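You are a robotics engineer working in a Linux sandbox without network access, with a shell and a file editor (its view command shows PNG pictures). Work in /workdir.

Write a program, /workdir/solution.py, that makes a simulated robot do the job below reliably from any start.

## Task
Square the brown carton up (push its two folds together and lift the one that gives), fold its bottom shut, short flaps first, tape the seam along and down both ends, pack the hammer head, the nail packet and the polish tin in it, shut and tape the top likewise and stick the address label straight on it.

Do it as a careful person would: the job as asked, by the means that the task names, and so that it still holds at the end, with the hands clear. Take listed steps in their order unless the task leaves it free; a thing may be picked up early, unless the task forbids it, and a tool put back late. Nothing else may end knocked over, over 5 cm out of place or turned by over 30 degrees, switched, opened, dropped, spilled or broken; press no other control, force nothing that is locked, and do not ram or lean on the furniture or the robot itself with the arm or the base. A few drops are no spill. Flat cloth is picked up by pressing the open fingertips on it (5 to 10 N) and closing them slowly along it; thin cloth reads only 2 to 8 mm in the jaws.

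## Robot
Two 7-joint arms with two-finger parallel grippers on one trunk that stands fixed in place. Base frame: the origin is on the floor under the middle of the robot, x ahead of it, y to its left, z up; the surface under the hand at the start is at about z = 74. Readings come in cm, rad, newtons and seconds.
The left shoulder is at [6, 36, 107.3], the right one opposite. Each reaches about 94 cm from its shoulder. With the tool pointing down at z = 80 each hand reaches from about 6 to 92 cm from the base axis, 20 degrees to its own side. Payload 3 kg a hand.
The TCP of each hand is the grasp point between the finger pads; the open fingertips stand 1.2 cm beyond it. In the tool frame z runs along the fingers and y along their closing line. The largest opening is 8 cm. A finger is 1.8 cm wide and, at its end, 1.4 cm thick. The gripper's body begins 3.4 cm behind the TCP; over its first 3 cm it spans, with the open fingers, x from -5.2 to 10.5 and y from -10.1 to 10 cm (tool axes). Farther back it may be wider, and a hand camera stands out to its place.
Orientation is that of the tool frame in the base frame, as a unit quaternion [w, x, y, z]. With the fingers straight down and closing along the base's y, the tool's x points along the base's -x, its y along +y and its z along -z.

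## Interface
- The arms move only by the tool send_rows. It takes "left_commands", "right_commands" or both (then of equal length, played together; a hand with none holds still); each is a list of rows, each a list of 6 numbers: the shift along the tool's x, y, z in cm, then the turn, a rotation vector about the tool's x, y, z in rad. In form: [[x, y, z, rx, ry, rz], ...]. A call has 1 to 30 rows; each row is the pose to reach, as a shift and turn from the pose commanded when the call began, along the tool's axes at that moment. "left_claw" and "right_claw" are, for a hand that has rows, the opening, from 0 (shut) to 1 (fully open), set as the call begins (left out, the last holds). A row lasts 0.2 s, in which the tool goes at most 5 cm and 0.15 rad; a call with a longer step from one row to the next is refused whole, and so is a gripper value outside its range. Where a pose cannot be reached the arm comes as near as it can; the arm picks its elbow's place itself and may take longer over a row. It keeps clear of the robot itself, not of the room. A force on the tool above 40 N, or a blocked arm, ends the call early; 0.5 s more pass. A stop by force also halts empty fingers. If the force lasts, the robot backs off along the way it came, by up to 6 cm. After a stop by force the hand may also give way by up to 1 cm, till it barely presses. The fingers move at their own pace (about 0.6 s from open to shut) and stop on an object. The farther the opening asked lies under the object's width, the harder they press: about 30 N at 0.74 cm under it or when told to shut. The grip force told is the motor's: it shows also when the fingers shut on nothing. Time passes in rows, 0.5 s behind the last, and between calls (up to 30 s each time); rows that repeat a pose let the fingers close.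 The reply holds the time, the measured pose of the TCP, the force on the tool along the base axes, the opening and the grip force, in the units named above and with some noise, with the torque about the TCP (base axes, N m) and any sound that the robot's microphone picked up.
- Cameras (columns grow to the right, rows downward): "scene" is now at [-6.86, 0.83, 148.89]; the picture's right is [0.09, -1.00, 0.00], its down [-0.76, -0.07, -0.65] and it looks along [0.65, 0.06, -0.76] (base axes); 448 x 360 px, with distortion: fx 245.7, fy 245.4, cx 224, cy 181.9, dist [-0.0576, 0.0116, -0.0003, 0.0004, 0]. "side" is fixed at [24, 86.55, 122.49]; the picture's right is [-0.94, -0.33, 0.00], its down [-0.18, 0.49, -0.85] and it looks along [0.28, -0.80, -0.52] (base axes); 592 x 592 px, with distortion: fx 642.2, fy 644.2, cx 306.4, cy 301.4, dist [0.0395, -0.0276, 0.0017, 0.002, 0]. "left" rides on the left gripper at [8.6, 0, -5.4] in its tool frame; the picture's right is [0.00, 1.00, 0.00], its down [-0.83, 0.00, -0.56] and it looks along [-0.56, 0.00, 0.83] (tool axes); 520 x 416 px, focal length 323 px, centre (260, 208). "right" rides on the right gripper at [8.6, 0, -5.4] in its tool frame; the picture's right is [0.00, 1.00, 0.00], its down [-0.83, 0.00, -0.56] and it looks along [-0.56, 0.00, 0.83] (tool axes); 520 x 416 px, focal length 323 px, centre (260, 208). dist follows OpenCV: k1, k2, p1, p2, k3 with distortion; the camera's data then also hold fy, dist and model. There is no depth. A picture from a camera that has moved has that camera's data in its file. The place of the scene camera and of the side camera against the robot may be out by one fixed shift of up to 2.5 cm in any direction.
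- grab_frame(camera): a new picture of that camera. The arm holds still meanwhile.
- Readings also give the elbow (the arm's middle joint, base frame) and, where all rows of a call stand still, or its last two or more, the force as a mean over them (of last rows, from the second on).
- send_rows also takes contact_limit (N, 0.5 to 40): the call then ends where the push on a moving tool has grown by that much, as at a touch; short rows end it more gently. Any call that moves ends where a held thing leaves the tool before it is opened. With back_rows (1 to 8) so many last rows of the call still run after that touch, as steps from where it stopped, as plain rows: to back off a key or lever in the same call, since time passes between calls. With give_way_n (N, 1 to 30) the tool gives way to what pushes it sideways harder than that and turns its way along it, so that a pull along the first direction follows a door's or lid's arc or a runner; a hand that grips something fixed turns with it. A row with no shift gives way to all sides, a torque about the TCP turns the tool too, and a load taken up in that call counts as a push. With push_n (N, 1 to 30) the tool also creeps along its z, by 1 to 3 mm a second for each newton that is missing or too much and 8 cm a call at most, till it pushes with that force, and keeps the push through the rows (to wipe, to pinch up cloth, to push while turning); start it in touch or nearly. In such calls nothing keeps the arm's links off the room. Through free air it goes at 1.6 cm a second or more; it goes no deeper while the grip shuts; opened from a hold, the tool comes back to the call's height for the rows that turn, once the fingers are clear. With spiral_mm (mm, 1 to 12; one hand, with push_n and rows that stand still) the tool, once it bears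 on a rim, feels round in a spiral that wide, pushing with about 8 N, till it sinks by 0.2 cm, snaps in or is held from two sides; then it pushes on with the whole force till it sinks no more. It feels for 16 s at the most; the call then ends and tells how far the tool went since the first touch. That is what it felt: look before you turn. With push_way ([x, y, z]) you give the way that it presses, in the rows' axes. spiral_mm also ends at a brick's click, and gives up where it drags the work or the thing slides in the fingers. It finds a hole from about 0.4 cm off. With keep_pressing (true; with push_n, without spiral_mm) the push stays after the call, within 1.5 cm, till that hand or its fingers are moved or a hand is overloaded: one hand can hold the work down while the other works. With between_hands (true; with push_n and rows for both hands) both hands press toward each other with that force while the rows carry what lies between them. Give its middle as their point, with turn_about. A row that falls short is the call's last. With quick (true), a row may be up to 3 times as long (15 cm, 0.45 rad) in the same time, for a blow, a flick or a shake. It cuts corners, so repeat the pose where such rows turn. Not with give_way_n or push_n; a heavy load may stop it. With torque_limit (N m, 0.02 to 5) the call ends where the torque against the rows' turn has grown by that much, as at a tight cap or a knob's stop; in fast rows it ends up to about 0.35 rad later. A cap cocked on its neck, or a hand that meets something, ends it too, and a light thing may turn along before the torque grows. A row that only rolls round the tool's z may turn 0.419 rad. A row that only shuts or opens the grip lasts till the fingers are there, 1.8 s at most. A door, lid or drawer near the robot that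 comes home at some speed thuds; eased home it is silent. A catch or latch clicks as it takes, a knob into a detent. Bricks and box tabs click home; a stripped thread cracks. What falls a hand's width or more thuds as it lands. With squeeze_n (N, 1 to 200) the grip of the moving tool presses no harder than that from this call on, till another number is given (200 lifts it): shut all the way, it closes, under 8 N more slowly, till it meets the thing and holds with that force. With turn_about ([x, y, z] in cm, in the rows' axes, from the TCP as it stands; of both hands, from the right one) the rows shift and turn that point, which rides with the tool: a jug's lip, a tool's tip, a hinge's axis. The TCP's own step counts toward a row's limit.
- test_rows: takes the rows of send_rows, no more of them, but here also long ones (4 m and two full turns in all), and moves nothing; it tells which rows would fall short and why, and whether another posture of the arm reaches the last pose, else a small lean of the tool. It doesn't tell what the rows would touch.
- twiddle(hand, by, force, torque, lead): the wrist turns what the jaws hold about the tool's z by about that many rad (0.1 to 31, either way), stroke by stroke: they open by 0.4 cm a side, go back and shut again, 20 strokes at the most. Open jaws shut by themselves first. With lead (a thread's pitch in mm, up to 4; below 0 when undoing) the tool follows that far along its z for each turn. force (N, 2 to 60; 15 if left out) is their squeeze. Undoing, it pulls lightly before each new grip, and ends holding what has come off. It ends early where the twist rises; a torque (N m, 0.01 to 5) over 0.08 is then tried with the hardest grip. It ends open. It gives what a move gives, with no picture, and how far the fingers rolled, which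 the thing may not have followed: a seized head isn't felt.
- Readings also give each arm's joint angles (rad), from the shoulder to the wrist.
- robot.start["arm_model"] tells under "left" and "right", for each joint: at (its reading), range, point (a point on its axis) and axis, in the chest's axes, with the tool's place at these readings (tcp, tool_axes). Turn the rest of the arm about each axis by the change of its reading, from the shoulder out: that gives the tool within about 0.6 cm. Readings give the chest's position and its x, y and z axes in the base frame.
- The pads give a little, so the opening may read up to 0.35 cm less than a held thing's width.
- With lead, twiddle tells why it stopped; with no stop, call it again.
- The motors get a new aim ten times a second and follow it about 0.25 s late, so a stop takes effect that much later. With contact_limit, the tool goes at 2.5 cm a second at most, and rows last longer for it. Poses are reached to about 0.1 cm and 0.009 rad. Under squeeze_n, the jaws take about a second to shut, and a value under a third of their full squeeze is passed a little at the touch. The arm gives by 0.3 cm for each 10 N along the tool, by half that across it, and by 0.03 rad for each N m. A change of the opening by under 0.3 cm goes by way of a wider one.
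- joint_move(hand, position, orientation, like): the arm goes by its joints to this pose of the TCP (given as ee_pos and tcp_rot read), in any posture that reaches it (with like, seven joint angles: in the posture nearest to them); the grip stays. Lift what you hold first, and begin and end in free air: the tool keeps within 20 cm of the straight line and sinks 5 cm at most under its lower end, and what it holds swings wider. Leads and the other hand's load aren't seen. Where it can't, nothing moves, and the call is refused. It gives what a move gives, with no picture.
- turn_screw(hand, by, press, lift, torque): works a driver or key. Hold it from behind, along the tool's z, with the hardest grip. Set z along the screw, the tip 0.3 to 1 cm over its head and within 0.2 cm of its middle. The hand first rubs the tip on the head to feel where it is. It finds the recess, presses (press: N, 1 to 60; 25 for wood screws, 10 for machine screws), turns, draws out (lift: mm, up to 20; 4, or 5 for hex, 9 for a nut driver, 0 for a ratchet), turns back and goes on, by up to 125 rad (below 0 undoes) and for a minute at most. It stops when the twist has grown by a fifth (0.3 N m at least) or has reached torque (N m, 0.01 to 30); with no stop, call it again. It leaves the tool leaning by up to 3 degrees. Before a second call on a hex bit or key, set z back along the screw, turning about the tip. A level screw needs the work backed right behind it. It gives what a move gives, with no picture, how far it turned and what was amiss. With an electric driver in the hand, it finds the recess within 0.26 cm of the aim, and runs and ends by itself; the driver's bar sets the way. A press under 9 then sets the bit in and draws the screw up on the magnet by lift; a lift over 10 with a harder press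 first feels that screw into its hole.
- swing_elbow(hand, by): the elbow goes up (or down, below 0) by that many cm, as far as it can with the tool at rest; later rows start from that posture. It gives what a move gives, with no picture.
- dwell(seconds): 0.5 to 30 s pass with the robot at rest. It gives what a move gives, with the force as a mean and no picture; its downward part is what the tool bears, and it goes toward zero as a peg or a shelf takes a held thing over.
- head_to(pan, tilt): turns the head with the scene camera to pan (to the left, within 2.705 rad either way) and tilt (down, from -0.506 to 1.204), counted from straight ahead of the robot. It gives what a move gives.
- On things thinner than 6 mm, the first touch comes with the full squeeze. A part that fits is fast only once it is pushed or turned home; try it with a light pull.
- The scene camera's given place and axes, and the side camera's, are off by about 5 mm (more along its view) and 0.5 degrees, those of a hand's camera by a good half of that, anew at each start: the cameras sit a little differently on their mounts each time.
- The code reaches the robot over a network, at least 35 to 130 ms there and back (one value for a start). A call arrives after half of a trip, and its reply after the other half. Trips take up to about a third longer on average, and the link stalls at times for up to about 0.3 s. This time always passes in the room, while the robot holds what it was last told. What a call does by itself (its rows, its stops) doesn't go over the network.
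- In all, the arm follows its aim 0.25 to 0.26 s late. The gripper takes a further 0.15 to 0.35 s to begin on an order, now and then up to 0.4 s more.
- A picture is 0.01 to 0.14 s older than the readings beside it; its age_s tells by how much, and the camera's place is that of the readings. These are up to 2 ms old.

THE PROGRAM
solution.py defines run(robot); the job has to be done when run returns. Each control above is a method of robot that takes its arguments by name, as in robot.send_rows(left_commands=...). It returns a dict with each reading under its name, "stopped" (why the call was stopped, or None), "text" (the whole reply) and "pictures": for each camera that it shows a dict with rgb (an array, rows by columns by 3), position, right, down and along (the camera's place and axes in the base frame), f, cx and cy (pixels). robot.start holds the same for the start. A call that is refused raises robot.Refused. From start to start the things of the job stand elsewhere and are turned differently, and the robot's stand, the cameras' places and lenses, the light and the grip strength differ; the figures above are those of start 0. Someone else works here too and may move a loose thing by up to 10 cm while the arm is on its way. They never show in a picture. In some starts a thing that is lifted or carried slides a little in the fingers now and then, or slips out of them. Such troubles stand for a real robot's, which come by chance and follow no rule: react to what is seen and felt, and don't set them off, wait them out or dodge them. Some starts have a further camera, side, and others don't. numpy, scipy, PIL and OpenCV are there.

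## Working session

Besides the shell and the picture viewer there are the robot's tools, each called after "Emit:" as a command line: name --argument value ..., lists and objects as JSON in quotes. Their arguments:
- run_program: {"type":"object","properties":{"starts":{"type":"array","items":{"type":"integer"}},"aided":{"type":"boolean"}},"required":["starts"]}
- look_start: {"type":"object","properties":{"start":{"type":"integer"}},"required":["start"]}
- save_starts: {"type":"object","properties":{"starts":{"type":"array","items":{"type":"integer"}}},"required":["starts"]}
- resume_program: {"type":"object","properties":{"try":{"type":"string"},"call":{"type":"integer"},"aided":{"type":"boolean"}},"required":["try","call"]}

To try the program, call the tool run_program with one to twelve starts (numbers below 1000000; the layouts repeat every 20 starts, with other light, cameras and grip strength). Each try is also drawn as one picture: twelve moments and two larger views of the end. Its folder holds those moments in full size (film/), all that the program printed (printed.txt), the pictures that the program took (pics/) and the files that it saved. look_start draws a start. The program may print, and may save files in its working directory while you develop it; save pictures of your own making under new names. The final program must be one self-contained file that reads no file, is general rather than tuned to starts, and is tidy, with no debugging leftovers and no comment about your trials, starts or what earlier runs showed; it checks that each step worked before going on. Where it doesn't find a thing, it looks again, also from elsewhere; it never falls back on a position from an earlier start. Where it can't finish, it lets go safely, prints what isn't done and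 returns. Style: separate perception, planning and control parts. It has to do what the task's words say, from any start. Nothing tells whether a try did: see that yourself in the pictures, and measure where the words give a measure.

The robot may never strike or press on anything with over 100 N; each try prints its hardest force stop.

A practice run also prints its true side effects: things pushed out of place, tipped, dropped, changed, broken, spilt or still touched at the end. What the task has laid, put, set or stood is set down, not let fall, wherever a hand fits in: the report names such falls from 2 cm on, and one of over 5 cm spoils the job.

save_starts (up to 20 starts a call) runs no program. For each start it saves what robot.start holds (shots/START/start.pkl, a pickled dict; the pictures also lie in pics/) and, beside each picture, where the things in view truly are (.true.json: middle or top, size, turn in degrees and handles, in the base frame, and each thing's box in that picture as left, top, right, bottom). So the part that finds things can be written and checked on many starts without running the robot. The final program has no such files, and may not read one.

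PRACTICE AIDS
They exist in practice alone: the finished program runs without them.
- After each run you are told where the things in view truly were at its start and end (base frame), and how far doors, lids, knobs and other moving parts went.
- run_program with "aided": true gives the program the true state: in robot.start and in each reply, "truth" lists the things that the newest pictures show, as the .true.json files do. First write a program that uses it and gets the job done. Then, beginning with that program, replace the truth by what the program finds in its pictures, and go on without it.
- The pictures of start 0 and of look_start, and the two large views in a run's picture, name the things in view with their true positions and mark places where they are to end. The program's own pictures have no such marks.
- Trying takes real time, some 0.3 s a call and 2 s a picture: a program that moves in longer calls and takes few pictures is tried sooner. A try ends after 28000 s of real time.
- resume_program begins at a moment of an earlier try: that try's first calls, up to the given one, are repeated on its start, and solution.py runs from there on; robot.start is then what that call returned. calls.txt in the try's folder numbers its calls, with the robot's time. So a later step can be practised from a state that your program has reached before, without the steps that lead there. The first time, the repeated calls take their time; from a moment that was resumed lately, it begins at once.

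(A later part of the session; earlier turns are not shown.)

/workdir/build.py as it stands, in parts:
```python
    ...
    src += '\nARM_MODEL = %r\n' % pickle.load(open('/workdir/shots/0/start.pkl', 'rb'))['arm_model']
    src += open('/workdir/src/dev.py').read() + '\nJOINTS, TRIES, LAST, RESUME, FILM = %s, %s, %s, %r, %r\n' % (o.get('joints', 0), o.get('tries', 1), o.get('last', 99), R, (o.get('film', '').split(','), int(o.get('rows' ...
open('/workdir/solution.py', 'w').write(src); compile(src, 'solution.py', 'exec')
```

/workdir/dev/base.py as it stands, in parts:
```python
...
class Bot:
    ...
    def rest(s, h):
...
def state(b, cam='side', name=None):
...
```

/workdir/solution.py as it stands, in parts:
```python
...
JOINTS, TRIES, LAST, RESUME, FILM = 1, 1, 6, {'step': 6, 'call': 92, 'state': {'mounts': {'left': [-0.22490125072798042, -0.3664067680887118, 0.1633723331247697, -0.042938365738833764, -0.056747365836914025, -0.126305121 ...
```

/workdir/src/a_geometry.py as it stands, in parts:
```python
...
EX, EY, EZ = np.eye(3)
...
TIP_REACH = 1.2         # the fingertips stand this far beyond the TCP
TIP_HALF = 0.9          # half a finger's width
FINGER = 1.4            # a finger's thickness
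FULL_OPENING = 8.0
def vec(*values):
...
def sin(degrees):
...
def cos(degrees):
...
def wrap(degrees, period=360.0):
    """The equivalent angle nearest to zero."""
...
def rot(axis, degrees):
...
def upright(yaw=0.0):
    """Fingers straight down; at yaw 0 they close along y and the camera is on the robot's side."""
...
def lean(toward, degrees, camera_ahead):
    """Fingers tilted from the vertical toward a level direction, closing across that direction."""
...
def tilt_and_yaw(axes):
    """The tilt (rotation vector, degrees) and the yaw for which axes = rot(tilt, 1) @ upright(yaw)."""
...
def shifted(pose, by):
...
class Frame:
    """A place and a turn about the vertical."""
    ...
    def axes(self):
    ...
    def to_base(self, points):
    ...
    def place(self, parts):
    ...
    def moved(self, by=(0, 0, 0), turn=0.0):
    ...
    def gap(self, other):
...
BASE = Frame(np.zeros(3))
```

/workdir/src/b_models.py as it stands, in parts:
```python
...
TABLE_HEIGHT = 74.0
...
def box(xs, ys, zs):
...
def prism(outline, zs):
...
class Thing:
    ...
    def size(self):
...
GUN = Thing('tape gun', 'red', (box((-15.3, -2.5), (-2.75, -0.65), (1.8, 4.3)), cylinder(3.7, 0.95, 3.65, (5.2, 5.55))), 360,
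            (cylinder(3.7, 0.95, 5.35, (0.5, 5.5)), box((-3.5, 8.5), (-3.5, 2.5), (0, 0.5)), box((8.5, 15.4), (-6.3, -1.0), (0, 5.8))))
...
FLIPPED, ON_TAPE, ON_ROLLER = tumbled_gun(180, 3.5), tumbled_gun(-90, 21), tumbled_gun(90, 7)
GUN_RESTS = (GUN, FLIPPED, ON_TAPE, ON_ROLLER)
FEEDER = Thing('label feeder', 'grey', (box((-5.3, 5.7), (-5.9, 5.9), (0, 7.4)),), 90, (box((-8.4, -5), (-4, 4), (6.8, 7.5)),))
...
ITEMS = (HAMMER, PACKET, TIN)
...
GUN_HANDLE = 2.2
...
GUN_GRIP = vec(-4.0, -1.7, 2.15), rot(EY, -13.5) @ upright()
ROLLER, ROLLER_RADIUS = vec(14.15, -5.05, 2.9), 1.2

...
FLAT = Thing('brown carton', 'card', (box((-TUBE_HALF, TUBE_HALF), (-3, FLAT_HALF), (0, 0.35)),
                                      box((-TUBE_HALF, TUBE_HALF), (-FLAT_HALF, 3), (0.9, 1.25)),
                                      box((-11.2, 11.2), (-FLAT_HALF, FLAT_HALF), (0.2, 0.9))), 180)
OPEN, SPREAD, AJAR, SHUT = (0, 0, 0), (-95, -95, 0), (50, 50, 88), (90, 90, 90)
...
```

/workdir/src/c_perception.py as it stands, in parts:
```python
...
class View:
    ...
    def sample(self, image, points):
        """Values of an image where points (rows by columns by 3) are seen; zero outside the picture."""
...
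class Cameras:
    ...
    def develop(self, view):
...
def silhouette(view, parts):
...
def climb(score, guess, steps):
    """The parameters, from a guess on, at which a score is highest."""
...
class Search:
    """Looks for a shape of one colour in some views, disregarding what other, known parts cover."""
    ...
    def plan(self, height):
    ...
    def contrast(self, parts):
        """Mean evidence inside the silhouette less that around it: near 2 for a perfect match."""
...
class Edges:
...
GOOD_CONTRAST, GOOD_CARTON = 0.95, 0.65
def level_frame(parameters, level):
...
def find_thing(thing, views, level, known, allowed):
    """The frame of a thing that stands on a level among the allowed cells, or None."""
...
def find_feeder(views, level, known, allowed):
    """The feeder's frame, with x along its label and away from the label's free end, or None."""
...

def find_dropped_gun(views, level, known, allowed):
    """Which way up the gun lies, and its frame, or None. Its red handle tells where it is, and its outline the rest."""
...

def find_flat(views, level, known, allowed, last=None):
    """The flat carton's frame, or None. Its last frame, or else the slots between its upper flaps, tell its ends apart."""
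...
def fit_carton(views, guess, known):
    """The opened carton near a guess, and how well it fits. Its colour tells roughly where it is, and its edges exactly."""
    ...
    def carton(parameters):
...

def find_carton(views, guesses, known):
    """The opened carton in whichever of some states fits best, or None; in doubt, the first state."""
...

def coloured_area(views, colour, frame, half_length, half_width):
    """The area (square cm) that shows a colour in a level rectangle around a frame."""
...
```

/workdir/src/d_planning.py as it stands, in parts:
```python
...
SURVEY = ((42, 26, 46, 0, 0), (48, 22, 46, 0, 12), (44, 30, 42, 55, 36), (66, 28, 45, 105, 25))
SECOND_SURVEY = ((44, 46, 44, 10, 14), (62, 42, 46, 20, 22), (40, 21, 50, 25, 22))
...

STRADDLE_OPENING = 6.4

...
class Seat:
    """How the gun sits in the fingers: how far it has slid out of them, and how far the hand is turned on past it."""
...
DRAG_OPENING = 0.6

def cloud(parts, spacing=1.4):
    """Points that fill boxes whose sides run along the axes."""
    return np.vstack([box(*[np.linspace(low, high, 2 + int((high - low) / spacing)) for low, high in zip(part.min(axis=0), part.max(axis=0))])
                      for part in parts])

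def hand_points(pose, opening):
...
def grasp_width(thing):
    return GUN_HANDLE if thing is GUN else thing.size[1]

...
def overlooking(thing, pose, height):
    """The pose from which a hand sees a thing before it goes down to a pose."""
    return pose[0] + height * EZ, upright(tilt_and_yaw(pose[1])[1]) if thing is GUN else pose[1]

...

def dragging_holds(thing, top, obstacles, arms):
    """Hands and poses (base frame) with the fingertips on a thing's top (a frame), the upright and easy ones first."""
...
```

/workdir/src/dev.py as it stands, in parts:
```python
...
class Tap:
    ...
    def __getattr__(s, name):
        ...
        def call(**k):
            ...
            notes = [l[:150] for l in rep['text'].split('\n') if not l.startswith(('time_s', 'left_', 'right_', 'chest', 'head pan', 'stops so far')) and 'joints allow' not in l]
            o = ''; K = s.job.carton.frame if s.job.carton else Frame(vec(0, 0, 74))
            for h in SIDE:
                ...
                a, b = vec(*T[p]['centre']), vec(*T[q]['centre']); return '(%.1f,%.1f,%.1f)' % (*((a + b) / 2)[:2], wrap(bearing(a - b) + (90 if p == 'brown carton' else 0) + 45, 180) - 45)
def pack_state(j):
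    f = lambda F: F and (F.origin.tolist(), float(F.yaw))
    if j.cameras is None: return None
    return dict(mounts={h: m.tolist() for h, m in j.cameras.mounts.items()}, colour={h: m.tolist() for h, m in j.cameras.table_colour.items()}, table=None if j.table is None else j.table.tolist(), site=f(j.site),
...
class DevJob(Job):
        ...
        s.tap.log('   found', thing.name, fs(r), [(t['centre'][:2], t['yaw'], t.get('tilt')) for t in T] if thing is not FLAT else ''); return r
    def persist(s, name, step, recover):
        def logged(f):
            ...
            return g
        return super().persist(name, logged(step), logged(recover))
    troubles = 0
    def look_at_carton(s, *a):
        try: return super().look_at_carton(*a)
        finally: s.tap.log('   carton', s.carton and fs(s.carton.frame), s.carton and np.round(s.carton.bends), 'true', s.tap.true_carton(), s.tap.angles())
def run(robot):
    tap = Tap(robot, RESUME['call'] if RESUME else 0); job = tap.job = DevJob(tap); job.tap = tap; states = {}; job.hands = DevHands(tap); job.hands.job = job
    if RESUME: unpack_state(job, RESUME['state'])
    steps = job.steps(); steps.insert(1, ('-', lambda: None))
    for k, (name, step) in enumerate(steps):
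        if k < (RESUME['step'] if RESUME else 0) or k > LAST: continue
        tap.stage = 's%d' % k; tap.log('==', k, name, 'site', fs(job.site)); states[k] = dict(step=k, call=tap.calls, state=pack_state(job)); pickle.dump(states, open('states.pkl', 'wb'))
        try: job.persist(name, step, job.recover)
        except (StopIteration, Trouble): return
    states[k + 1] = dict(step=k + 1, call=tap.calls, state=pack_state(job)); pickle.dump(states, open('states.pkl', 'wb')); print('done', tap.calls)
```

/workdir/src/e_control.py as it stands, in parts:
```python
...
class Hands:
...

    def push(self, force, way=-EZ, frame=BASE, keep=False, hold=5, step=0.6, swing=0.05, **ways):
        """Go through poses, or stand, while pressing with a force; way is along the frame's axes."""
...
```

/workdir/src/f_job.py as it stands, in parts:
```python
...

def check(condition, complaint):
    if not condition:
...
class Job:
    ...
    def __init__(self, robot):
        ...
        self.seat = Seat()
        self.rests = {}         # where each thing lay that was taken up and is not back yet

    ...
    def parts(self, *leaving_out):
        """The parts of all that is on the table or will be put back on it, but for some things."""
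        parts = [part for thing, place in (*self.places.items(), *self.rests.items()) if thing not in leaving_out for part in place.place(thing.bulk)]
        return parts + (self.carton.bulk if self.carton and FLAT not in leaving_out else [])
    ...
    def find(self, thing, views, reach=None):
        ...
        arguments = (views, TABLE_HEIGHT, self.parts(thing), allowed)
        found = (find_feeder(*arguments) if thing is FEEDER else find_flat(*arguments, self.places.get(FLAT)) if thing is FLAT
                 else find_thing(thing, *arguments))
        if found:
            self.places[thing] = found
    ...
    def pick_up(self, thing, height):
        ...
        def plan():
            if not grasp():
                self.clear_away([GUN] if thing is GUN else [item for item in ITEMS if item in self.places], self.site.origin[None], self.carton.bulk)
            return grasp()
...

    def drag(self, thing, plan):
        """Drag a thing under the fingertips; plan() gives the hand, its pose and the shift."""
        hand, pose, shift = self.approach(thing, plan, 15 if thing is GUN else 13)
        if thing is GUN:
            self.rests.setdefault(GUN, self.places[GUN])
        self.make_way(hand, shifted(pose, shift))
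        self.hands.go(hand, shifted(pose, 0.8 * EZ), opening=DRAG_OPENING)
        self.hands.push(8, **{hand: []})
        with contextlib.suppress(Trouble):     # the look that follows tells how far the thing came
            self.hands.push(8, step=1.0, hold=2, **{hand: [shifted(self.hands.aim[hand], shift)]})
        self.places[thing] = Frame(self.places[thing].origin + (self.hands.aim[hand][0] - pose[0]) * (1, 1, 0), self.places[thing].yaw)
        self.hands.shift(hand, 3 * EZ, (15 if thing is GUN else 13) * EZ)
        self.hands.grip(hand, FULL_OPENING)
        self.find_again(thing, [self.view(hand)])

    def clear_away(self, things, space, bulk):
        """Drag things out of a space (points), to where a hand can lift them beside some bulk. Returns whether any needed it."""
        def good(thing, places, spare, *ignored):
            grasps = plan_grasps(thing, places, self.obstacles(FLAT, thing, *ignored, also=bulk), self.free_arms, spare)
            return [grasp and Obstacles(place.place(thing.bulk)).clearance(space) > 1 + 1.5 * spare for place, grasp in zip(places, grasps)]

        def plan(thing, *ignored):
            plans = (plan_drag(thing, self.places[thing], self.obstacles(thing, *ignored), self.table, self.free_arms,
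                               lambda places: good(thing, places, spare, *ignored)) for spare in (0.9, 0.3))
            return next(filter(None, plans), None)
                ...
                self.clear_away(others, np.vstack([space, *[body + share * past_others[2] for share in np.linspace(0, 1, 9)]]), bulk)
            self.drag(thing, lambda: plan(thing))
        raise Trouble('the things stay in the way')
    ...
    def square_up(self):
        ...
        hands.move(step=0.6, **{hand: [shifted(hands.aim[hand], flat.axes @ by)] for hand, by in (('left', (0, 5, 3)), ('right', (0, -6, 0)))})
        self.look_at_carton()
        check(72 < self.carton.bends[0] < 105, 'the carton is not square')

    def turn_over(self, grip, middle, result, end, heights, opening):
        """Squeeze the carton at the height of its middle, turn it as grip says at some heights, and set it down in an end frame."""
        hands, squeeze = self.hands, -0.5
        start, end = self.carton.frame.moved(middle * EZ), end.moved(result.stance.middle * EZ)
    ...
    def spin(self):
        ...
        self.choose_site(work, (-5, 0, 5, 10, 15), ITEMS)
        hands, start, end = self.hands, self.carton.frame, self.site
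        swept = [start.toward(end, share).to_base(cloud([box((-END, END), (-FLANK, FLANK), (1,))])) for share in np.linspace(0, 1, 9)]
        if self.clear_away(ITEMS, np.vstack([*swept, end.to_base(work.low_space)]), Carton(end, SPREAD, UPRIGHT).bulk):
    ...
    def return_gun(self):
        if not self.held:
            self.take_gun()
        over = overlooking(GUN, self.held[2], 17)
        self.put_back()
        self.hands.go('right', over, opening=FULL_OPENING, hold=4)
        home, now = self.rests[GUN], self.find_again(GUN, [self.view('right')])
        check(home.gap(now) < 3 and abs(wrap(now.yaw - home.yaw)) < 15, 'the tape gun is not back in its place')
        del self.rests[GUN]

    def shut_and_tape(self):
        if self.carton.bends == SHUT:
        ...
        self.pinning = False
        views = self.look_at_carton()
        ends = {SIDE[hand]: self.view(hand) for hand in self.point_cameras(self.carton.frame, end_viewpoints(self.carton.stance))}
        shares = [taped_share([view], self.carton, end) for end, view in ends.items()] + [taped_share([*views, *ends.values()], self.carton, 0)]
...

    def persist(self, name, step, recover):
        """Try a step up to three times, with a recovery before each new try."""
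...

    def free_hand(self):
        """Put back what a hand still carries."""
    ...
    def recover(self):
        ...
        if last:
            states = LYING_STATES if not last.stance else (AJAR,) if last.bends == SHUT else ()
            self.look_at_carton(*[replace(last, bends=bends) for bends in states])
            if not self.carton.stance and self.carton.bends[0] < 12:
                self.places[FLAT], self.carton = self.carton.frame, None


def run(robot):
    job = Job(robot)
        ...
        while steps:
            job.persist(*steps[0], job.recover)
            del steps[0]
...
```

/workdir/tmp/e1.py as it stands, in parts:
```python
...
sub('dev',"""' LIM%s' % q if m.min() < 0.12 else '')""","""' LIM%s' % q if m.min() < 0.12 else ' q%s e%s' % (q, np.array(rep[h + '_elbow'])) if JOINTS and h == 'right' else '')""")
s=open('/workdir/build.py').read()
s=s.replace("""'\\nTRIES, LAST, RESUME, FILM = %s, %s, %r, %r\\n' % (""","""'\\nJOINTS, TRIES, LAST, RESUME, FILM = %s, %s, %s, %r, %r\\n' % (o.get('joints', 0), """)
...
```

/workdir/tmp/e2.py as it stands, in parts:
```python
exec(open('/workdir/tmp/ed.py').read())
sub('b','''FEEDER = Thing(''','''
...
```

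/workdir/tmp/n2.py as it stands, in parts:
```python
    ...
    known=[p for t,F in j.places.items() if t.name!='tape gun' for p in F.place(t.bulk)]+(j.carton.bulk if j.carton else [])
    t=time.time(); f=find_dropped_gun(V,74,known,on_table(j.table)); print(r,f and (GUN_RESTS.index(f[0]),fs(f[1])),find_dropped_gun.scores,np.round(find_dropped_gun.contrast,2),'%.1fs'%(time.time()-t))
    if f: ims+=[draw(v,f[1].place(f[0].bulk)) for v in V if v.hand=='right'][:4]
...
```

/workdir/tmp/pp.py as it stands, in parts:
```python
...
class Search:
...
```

View /workdir/tmp/m.png

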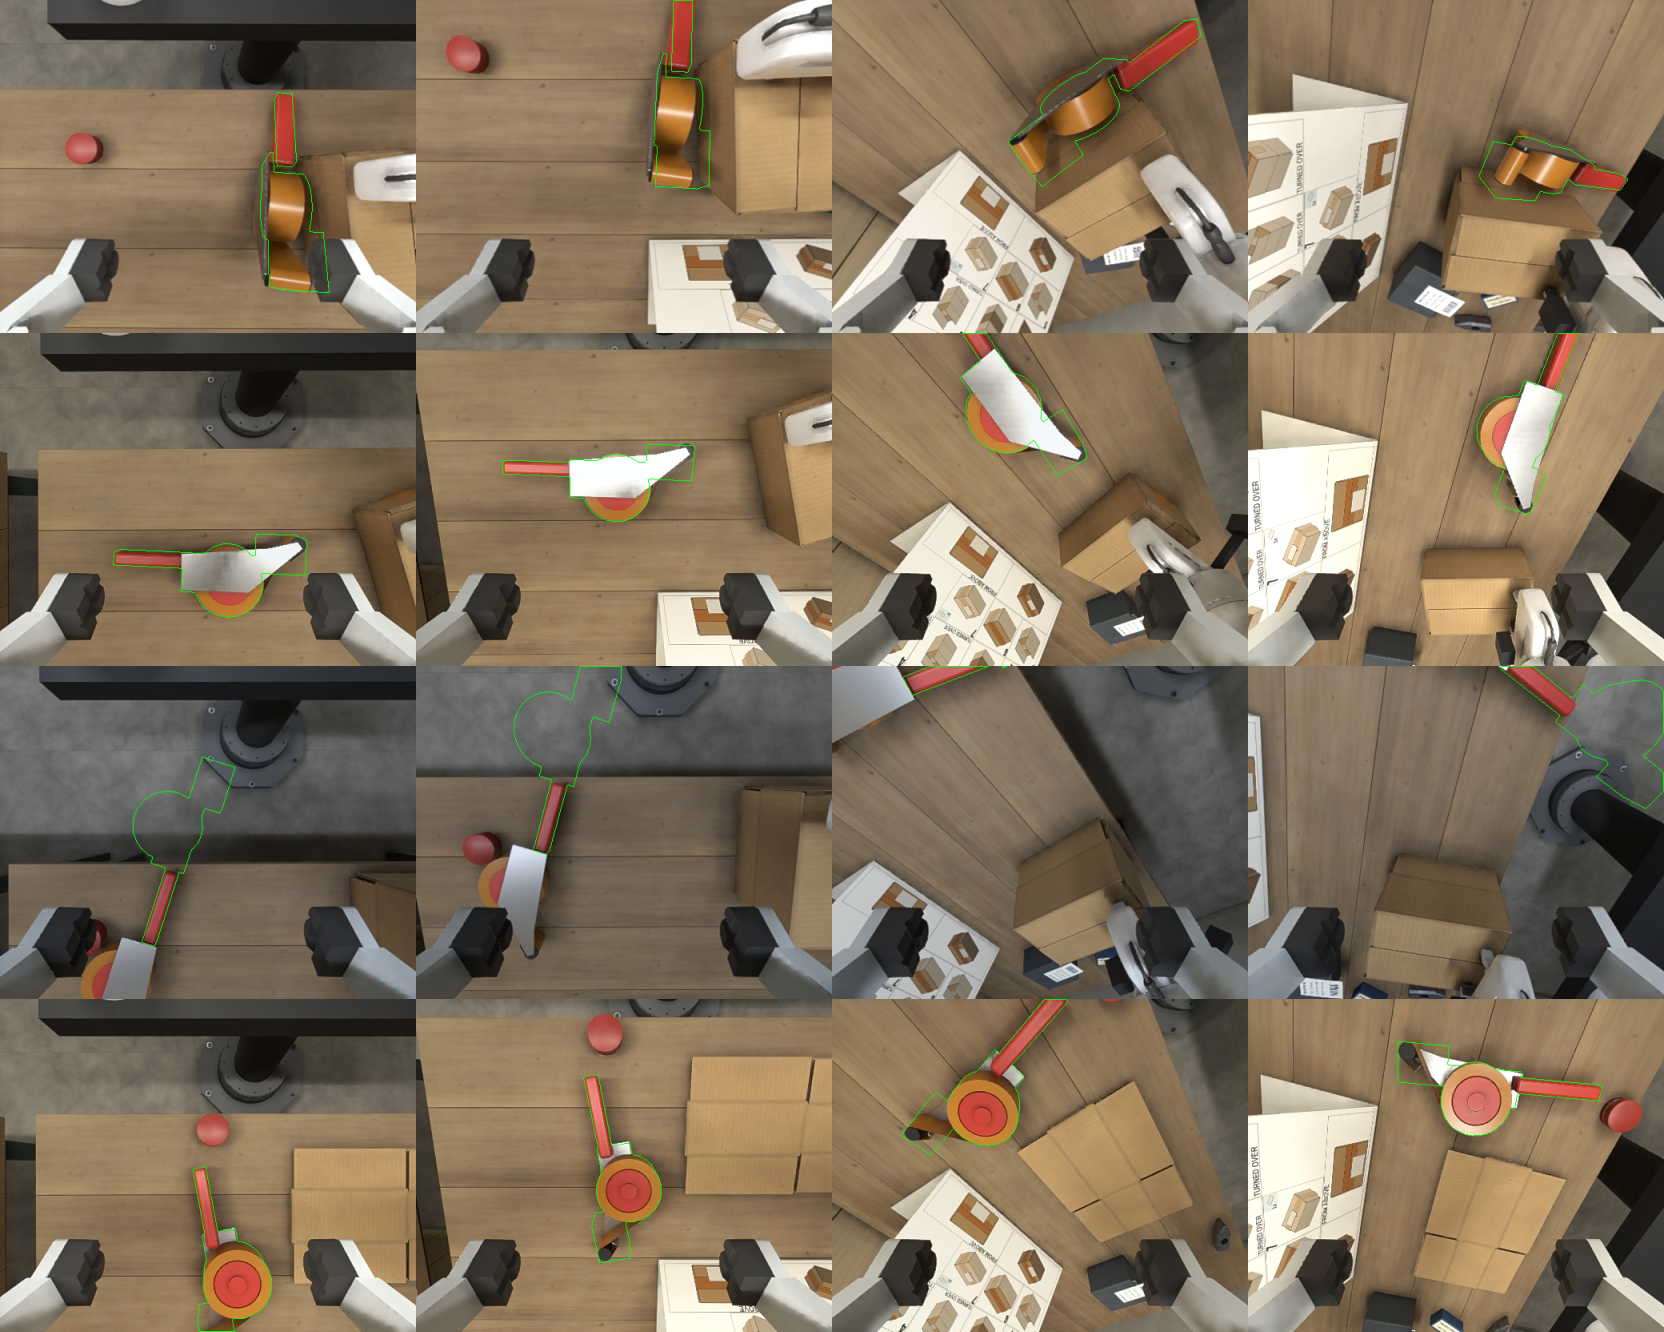

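```bash
cd /workdir; cat > tmp/e3.py <<'E'
exec(open('/workdir/tmp/ed.py').read())
# ---- perception
between('c','def find_dropped_gun(','def find_flat(','''def find_dropped_gun(postures, views, level, known, table):
    """In which of some postures the gun lies, and its frame, or None. Its red handle tells where it is, and its outline the rest."""
    views = [replace(view, valid=view.valid * silhouette(view, [prism(table[:, 0], (level, level + 3))])) for view in views]
    red, outline = Search(views, 'red', known), Search(views, 'any', known)

    def score(posture, parameters):
        parts = level_frame(parameters, level).place(posture.bulk)
        return red.score(parts[:1]) + outline.score(parts)

    def fit(posture, handle):
        guess = vec(*handle.to_base(-posture.parts[0].mean(axis=0))[:2], handle.yaw)
        return posture, climb(lambda p: score(posture, p), guess, (1, 1, 5))

    spots = red.spots([GUN.parts[0] - GUN.parts[0].mean(axis=0)], level + 3, range(0, 180, 6), True)
    handle = level_frame(max(spots, key=lambda spot: spot[1])[0], level)
    fits = [fit(posture, handle.moved(turn=turn)) for posture in postures for turn in (0, 180)]
    find_dropped_gun.scores = [round(score(*f)) for f in fits]
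    posture, found = max(fits, key=lambda fitted: score(*fitted))
    frame = level_frame(found, level)
    find_dropped_gun.contrast = red.contrast(frame.place(posture.parts[:1])), outline.contrast(frame.place(posture.bulk))
    return (posture, frame) if red.contrast(frame.place(posture.parts[:1])) > GOOD_CONTRAST else None


''')
between('c','def find_carton(','def coloured_area','''def has_lid(views, carton):
    """Whether the top of a standing carton is bright all over, with no sight of the shade inside."""
    top = carton.frame.to_base(box(range(-7, 8), range(-4, 5), (carton.stance.top,))[None])
    return all(np.percentile(view.sample(view.tint[..., 2], top), 10) > -0.4 for view in views[:2])


def find_carton(views, guesses, known):
    """The opened carton in whichever of some states fits best, or None; in doubt, the first state."""
    def likelihood(fit):
        lid = 0 if fit[1].bends != SHUT else 1 if has_lid(views, fit[1]) else -1
        return fit[0] + 0.03 * (fit is fits[0]) + 0.2 * lid

    fits = [fit_carton(views, guess, known) for guess in guesses]
    merit, found = max(fits, key=likelihood)
    return found if merit > GOOD_CARTON else None


''')
sub('b','GUN_RESTS = (GUN, FLIPPED, ON_TAPE, ON_ROLLER)','FALLEN = (FLIPPED, ON_TAPE, ON_ROLLER)')
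sub('b','''ROLLER, ROLLER_RADIUS''','''FLIPPED_GRIP = vec(-16.6, 2.65, 2.0), upright()
ROLLER, ROLLER_RADIUS''')
# ---- planning
sub('d','return GUN_HANDLE if thing is GUN else thing.size[1]','return thing.size[1] if thing in ITEMS else GUN_HANDLE')
sub('d','upright(tilt_and_yaw(pose[1])[1]) if thing is GUN else pose[1]','pose[1] if thing in ITEMS else upright(tilt_and_yaw(pose[1])[1])')
sub('d','''    if thing is GUN:
        turns, pose, arms = (0,), GUN_GRIP, {'right': arms['right']}''','''    if thing not in ITEMS:
        turns, pose, arms = (0,), GUN_GRIP if thing is GUN else FLIPPED_GRIP, {'right': arms['right']}''')
between('d','def dragging_holds(',None,'''def fingertips_down(axes):
    """The pose in which the lowest part of the nearly shut fingertips is at the origin."""
    corners = box((-TIP_HALF, TIP_HALF), (-FINGER - DRAG_OPENING / 2, FINGER + DRAG_OPENING / 2), (TIP_REACH,)) @ axes.T
    return -corners[corners[:, 2] < corners[:, 2].min() + 0.01].mean(axis=0), axes


class Dragging:
    """Finds ways of dragging a thing under the fingertips, each as the hand, its pose (base frame) and the shift."""

    def __init__(self, thing, place, obstacles, arms):
        self.thing, self.place, self.obstacles, self.arms = thing, place, obstacles, arms
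        frames = [place.moved(thing.size[2] * EZ, turn) for turn in range(0, 360, 30)]
        itself, holds = Obstacles(place.place(thing.bulk)), []
        for hand, tilt in itertools.product(arms, ((0, 0, 0), (0, 16, 0), (0, 30, 0), (25, 0, 0), (-25, 0, 0))):
            pose = fingertips_down(rot(tilt, 1.0) @ upright())
            for frame, easy in zip(frames, ease(arms[hand], frames, [shifted(pose, 14 * EZ), pose], obstacles)):
                if easy > 0.35 and itself.clearance(hand_points(frame.pose(pose), DRAG_OPENING)) > -0.3:
                    awkward = np.linalg.norm(tilt) / 30 - min(easy, 2) + (thing is GUN) * 2 * cos(frame.yaw - place.yaw)
                    holds.append((awkward, hand, frame.pose(pose)))
        self.holds = [hold[1:] for hold in sorted(holds, key=lambda hold: hold[0])]

    def to_where(self, table, good):
        """The shortest way to a place that good(places) accepts, or None."""
        body = self.place.to_base(cloud(self.thing.bulk))
        needed = min(self.obstacles.clearance(body), 1.0) - 0.05
        shifts = [distance * vec(cos(heading), sin(heading), 0) for distance in range(3, 27, 2) for heading in range(0, 360, 15)]
        shifts = [shift for shift in shifts if inside_table(table, self.place.origin + shift) > 5 and self._room(body, shift) > needed]
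        return self._first(itertools.compress(shifts, shifts and good([Frame(self.place.origin + shift, self.place.yaw) for shift in shifts])))

    def to_topple(self, table):
        """A way that pulls the gun over from its edge: onto its plate if there is room, or else to the other side. Or None."""
        to_plate = np.sign(self.thing.others[0][:, 1].mean())
        sides = [side for side in (to_plate, -to_plate) if inside_table(table, self.place.to_base(11 * side * EY)) > 0
                 and self.obstacles.clearance(self.place.to_base(cloud(self.thing.bulk) @ rot(EX, 90 * side) + vec(0, 2.5 * side, 3))) > -1]
        return self._first(7.0 * side * self.place.axes[:, 1] for side in sides)

    def _room(self, points, shift):
        return min(self.obstacles.clearance(points + share * shift) for share in np.linspace(0, 1, 2 + int(np.linalg.norm(shift) / 2)))

    def _first(self, shifts):
        for shift, (hand, pose) in itertools.product(shifts, self.holds):
            if (self._room(hand_points(pose, DRAG_OPENING), shift) > 0.7
                    and ease(self.arms[hand], [BASE], [pose, shifted(pose, shift)], self.obstacles)[0] > 0.35):
                return hand, pose, shift
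        return None


def laying_way():
    """In the frame where the gun is to lie: the hand that it hangs from sets its nose on the table and lays it down on its plate."""
    return [(vec(14.7 - 4 * cos(pitch), GUN_GRIP[0][1], 0) + rot(EY, pitch) @ vec(-23.5, 0, 3.1) + 4.5 * sin(pitch) * EZ,
             lean(EX, np.interp(pitch, (0, 50), (20, 50)), True)) for pitch in range(80, -1, -8)]


def plan_laying(near, obstacles, table, arms):
    """A frame near another, where the right hand can lay the hanging gun down and take it up again, or None."""
    way, body = laying_way(), cloud(GUN.bulk, 2.5)
    space = thinned(np.vstack([1.2 * body, *[hand_points(pose, 4) for pose in way[::5]]]))
    frames = [near.moved((x, y, 0), turn) for x, y, turn in box(range(-16, 17, 4), range(-16, 17, 4), range(-180, 180, 30))]
    frames = [frame for frame in frames if inside_table(table, frame.origin) > 9 and inside_table(table, frame.to_base(ROLLER)) > 6
              and obstacles.clearance(frame.to_base(space)) > 1.5]
    if frames:
        graspable = np.array([grasp is not None for grasp in plan_grasps(GUN, frames, obstacles, arms, 0.9)])
        frames = list(itertools.compress(frames, graspable & (ease(arms['right'], frames, [shifted(way[0], 18 * EZ), *way], obstacles) > 0.8)))
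    return min(frames, key=lambda frame: frame.gap(near) + 0.1 * abs(frame.yaw - near.yaw), default=None)
''')
sub('d','''def cloud(parts, spacing=1.4):
    """Points that fill boxes whose sides run along the axes."""
    return np.vstack([box(*[np.linspace(low, high, 2 + int((high - low) / spacing)) for low, high in zip(part.min(axis=0), part.max(axis=0))])
                      for part in parts])''','''def cloud(parts, spacing=1.4):
    """Points that fill the upright boxes around some parts."""
    return np.vstack([box(*[np.linspace(low, high, 2 + int((high - low) / spacing)) for low, high in zip(part.min(axis=0), part.max(axis=0))])
                      for part in parts])''')
# ---- control
sub('e','''    def push(self''','''    def bear_down(self, hand, force):
        """Lower a hand onto something hard until it presses with about a force; returns whether it met anything."""
        met = self.touch(hand, shifted(self.aim[hand], -3 * EZ), 2.5, step=0.25)
        for _ in range(2 * met):
            self.shift(hand, (self.force(hand)[2] - force) / self.STIFFNESS * EZ, step=0.1, hold=3)
        return met

    def push(self''')
# ---- job
sub('f','''        self.rests = {}   ''','''        self.cut = False        # whether the tape for the present seam has been laid and cut
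        self.rests = {}   ''')
sub('f','''        parts = [part for thing, place in (*self.places.items(), *self.rests.items()) if thing not in leaving_out for part in place.place(thing.bulk)]''',
'''        names = {thing.name for thing in leaving_out}
        parts = [part for thing, place in (*self.places.items(), *self.rests.items()) if thing.name not in names for part in place.place(thing.bulk)]''')
sub('f','''        found = (find_feeder(*arguments) if thing is FEEDER else find_flat(*arguments, self.places.get(FLAT)) if thing is FLAT
                 else find_thing(thing, *arguments))
''','''        if thing in FALLEN:
            _, found = find_dropped_gun([thing], *arguments[:3], self.table) or (None, None)
        else:
            found = (find_feeder(*arguments) if thing is FEEDER else find_flat(*arguments, self.places.get(FLAT)) if thing is FLAT
                     else find_thing(thing, *arguments))
''')
sub('f','self.clear_away([GUN] if thing is GUN else [item for item in ITEMS if item in self.places], self.site.origin[None], self.carton.bulk)',
'self.clear_away([item for item in ITEMS if item in self.places] if thing in ITEMS else [thing], self.site.origin[None], self.carton.bulk)')
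between('f','    def drag(self','    def clear_away','''    def drag(self, thing, plan):
        """Drag a thing under the fingertips; plan() gives the hand, its pose and the shift. Returns a view from above after it."""
        hands, above = self.hands, 13 if thing in ITEMS else 15
        hand, pose, shift = self.approach(thing, plan, above)
        if thing is GUN:
            self.rests.setdefault(GUN, self.places[GUN])
        self.make_way(hand, shifted(pose, shift))
        hands.go(hand, shifted(pose, 1.5 * EZ), opening=DRAG_OPENING, hold=3)
        check(hands.bear_down(hand, 10), f'the fingers do not meet the {thing.name}')
        with contextlib.suppress(Trouble):     # the look that follows tells how far the thing came
            hands.shift(hand, shift, step=1.0, hold=2)
        self.places[thing] = Frame(self.places[thing].origin + (hands.aim[hand][0] - pose[0]) * (1, 1, 0), self.places[thing].yaw)
        hands.go(hand, shifted(hands.aim[hand], 3 * EZ), overlooking(thing, hands.aim[hand], above))
        hands.grip(hand, FULL_OPENING)
        return self.view(hand)

    def dragging(self, thing, *ignored):
        return Dragging(thing, self.places[thing], self.obstacles(thing, *ignored), self.free_arms)

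''')
sub('f','''            plans = (plan_drag(thing, self.places[thing], self.obstacles(thing, *ignored), self.table, self.free_arms,
                               lambda places: good(thing, places, spare, *ignored)) for spare in (0.9, 0.3))''',
'''            dragging = self.dragging(thing, *ignored)
            plans = (dragging.to_where(self.table, lambda places: good(thing, places, spare, *ignored)) for spare in (0.9, 0.3))''')
sub('f','            self.drag(thing, lambda: plan(thing))','            self.find_again(thing, [self.drag(thing, lambda: plan(thing))])')
between('f','    def shut_and_tape(self):',"        views = self.look_at_carton()\n        ends",'''    def look_for_gun(self):
        """Find the gun anywhere on the table; returns the posture in which it lies."""
        views = []
        for viewpoints in (SURVEY, SECOND_SURVEY):
            views += [self.cameras.develop(view) for view in self.photograph(viewpoints)]
            posture, frame = find_dropped_gun((GUN, *FALLEN), views, TABLE_HEIGHT, self.parts(GUN), self.table) or (None, None)
            if posture:
                self.places = {thing: place for thing, place in self.places.items() if thing.name != GUN.name} | {posture: frame}
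                self.rests.pop(FLIPPED, None)
                return posture
        raise Trouble('the tape gun is not to be seen')

    def turn_gun_over(self):
        """Lift the flipped gun by the end of its handle until it hangs, and lay it down the other way up."""
        hands, way = self.hands, laying_way()
        frame = plan_laying(self.rests[GUN], self.obstacles(GUN), self.table, self.arms)
        check(frame, 'there is no free place for the tape gun')
        self.make_way('right', (frame.origin,))
        self.pick_up(FLIPPED, 17)
        hands.shift('right', 28 * EZ, step=1.5)
        hands.travel(self.height + 22, frame, hold=3, right=shifted(way[0], 4 * EZ))
        hands.go('right', *way[:-1], frame=frame, step=1.2, swing=0.06)
        self.set_down('right', frame.pose(way[-1]))

    def right_gun(self):
        """Bring the gun back onto its plate if it has fallen."""
        for _ in range(5):
            posture = self.look_for_gun()
            if posture is GUN:
                return
            if posture is FLIPPED:
                self.turn_gun_over()
            else:
                self.drag(posture, lambda: self.dragging(posture).to_topple(self.table))
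        raise Trouble('the tape gun does not come to lie on its plate')

    def shut_and_tape(self):
        if not self.cut:
            self.shut_long_flaps()
            self.run_gun()
            self.cut = True
        self.return_gun()
        if self.pinning:
            self.hands.shift('left', (0, 2, 4), frame=self.carton.frame)
        self.pinning = self.cut = False
''')
sub('f','''        self.look_at_carton()
        self.take_gun()
        self.hands.raise_elbow('right')
''','''        self.look_at_carton()
        self.take_gun()
        self.hands.raise_elbow('right')
        if self.hands.load('left') < 12:
            self.pin()
''')
sub('f','''        if not self.held:
            self.take_gun()
        over = overlooking(GUN, self.held[2], 17)
        self.put_back()
        self.hands.go('right', over, opening=FULL_OPENING, hold=4)
        home, now = self.rests[GUN], self.find_again(GUN, [self.view('right')])
        check(home.gap(now) < 3 and abs(wrap(now.yaw - home.yaw)) < 15, 'the tape gun is not back in its place')
''','''        def is_back():
            return home.gap(self.places[GUN]) < 3 and abs(wrap(self.places[GUN].yaw - home.yaw)) < 15

        home = self.rests[GUN]
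        if not self.held and not is_back():
            self.take_gun()
        if self.held:
            self.put_back()
            self.hands.go('right', overlooking(GUN, home.pose(GUN_GRIP), 17), opening=FULL_OPENING, hold=4)
            check(self.find(GUN, [self.view('right')], 14) and is_back(), 'the tape gun is not back in its place')
''')
between('f','    def persist(self','    def free_hand','''    def persist(self, name, step):
        """Try a step some times, with a recovery before each new try."""
        for tried in range(TRIES_PER_STEP):
            try:
                if tried:
                    self.recover()
                return step()
            except Trouble as trouble:
                print(f'Trying to {name}: {trouble}.')
        raise Trouble(f'all tries to {name} failed')

''')
sub('f','''def check(condition''','''TRIES_PER_STEP = 6


def check(condition''')
sub('f','''(AJAR,) if last.bends == SHUT else ()''','''(AJAR,) if last.bends == SHUT and not self.cut else ()''')
sub('f','''                self.places[FLAT], self.carton = self.carton.frame, None
''','''                self.places[FLAT], self.carton = self.carton.frame, None
        if GUN in self.rests:
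            self.right_gun()
''')
sub('f','job.persist(*steps[0], job.recover)','job.persist(*steps[0])')
sub('f','''        hands, start, end = self.hands, self.carton.frame, self.site
''','''        hands, start, end = self.hands, self.carton.frame, self.site.moved(*FOLDING_DRIFT)
''')
sub('d','''STRADDLE_OPENING = 6.4''','''FOLDING_DRIFT = (0, 0.6, 0), -3.5    # folding the long flaps takes the empty carton back from this shift and turn
STRADDLE_OPENING = 6.4''')
# ---- dev
sub('dev','def persist(s, name, step, recover):','def persist(s, name, step):')
sub('dev','return super().persist(name, logged(step), logged(recover))','s.recover = logged(lambda: Job.recover(s)); return super().persist(name, logged(step))')
sub('dev','job.persist(name, step, job.recover)','job.persist(name, step)')
sub('dev','''    troubles = 0
''','''    troubles = 0
    def look_for_gun(s):
        r = None
        try: r = super().look_for_gun(); return r
        finally:
            T = s.tap.truth.get('red tape gun', {}); s.tap.log('   GUN', r and ((GUN, *FALLEN).index(r), fs(s.places[r])), find_dropped_gun.scores, np.round(find_dropped_gun.contrast, 2).tolist(), 'true', T.get('centre'), T.get('yaw'), T.get('tilt'))
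    def drop_practice(s):
        rng = np.random.default_rng(int(1e3 * abs(s.places[FLAT].origin[0] + s.cameras.mounts['left'][0]))); s.site = Frame(s.places[FLAT].origin)
        s.carton = None; s.rests[GUN] = s.places[GUN]; home = s.rests[GUN]; H = s.hands
        class Dummy: bulk = s.places[FLAT].place(FLAT.bulk)
        s.carton = Dummy; del s.places[FLAT]
        for _ in range(DROPS):
            s.pick_up(GUN, 17); up = (vec(min(H.aim['right'][0][0], 62), H.aim['right'][0][1], 74 + 26), home.pose(GUN_GRIP)[1]); H.travel(100, right=(vec(*home.pose(GUN_GRIP)[0][:2], 100), up[1]))
            goal = Frame(home.origin + (-8, 0, 0), 5).pose(Seat().pose(0, 14, 0)); H.go('right', between(H.aim['right'], goal, rng.uniform(0.45, 1)), hold=0); H.grip('right', 8); s.held = None; H.wait(1)
            s.tap.log('   DROPPED'); s.right_gun()
        s.take_gun = lambda: s.pick_up(GUN, 17); s.return_gun()
''')
sub('dev',"steps.insert(1, ('-', lambda: None))","steps.insert(1, ('-', job.drop_practice if DROPS else lambda: None))")
sub('dev','''def pack_state(j):
''','''def pack_state(j):
    if DROPS and j.carton: j = __import__('copy').copy(j); j.carton = None
''')
sub('dev','K = s.job.carton.frame if s.job.carton else','K = s.job.carton.frame if s.job.carton and not DROPS else')
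s=open('/workdir/build.py').read()
s=s.replace("""'\\nJOINTS, TRIES, LAST, RESUME, FILM = %s, %s, %s, %r, %r\\n' % (""","""'\\nDROPS, JOINTS, TRIES, LAST, RESUME, FILM = %s, %s, %s, %s, %r, %r\\n' % (o.get('drops', 0), """)
open('/workdir/build.py','w').write(s)
E
python tmp/e3.py; sed -i 's/find_dropped_gun(V,74,known,on_table(j.table))/find_dropped_gun((GUN,*FALLEN),V,74,known,j.table)/; s/GUN_RESTS.index/(GUN,*FALLEN).index/' tmp/n2.py; python tmp/n2.py; python - <<'E'
exec(open('/workdir/tmp/lib.py').read())
print(np.array([p for p,_ in laying_way()]))
for t in FALLEN: print(t.size, t.parts[0].reshape(2,4,3).mean(1), np.vstack(t.bulk).max(0))
E
```

```text
067_start107 (2, '(48.2,-8.2,-3.5)') [14860, 23699, 15705, 19826, 17245, 27245, 16723, 24811] [1.49 1.12] 2.2s
067_start109 (1, '(55.2,-16.7,87.8)') [17585, 2516, 39790, -480, 21934, 3923, 28471, 4635] [1.4  1.59] 2.2s
060_start90 (1, '(66.4,-34.4,-18.0)') [13812, 16023, 11293, 24886, 11442, 22400, 12849, 21271] [1.68 1.64] 2.0s
067_start109 (0, '(57.4,-16.6,10.4)') [46115, 3557, 20561, 7250, 20012, 9345, 30477, 9628] [1.74 1.49] 3.3s
[[ 12.98  -1.7   28.11]
 [  9.15  -1.7   27.59]
 [  5.43  -1.7   26.53]
 [  1.89  -1.7   24.95]
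 [ -1.4   -1.7   22.88]
 [ -4.37  -1.7   20.37]
 [ -6.98  -1.7   17.47]
 [ -9.16  -1.7   14.22]
 [-10.88  -1.7   10.7 ]
 [-12.1   -1.7    6.97]
 [-12.8   -1.7    3.1 ]]
[24.53 10.7   5.64] [[-18.96   2.65   1.61]
 [ -6.19   2.65   2.39]] [11.85  7.25  6.53]
[24.38  5.   10.64] [[-18.69   0.05   0.99]
 [ -6.74   0.05   5.57]] [10.22  2.8  16.28]
[23.97  5.   11.3 ] [[-18.54  -0.05   1.04]
 [ -5.83  -0.05   2.6 ]] [12.5  3.  11.3]
```

```bash
cd /workdir; ls; wc -l src/*.py; ls runs | tail -20; ls bak
```

```text
bak
build.py
dev
pics
runs
shots
solution.py
src
start0
tmp
   158 src/a_geometry.py
   194 src/b_models.py
   389 src/c_perception.py
   498 src/d_planning.py
   113 src/dev.py
   170 src/e_control.py
   748 src/f_job.py
  2270 total
062_start28
062_start80
062_start95
063_start80
064_start80
065_start80
066_start80
067_start101
067_start102
067_start104
067_start107
067_start109
067_start110
067_start111
067_start112
067_start113
067_start114
067_start115
067_start119
068_start113
src_040
src_044
src_045
src_049
src_052
src_053
src_055
src_056
src_057
src_060
src_067
src_068
```

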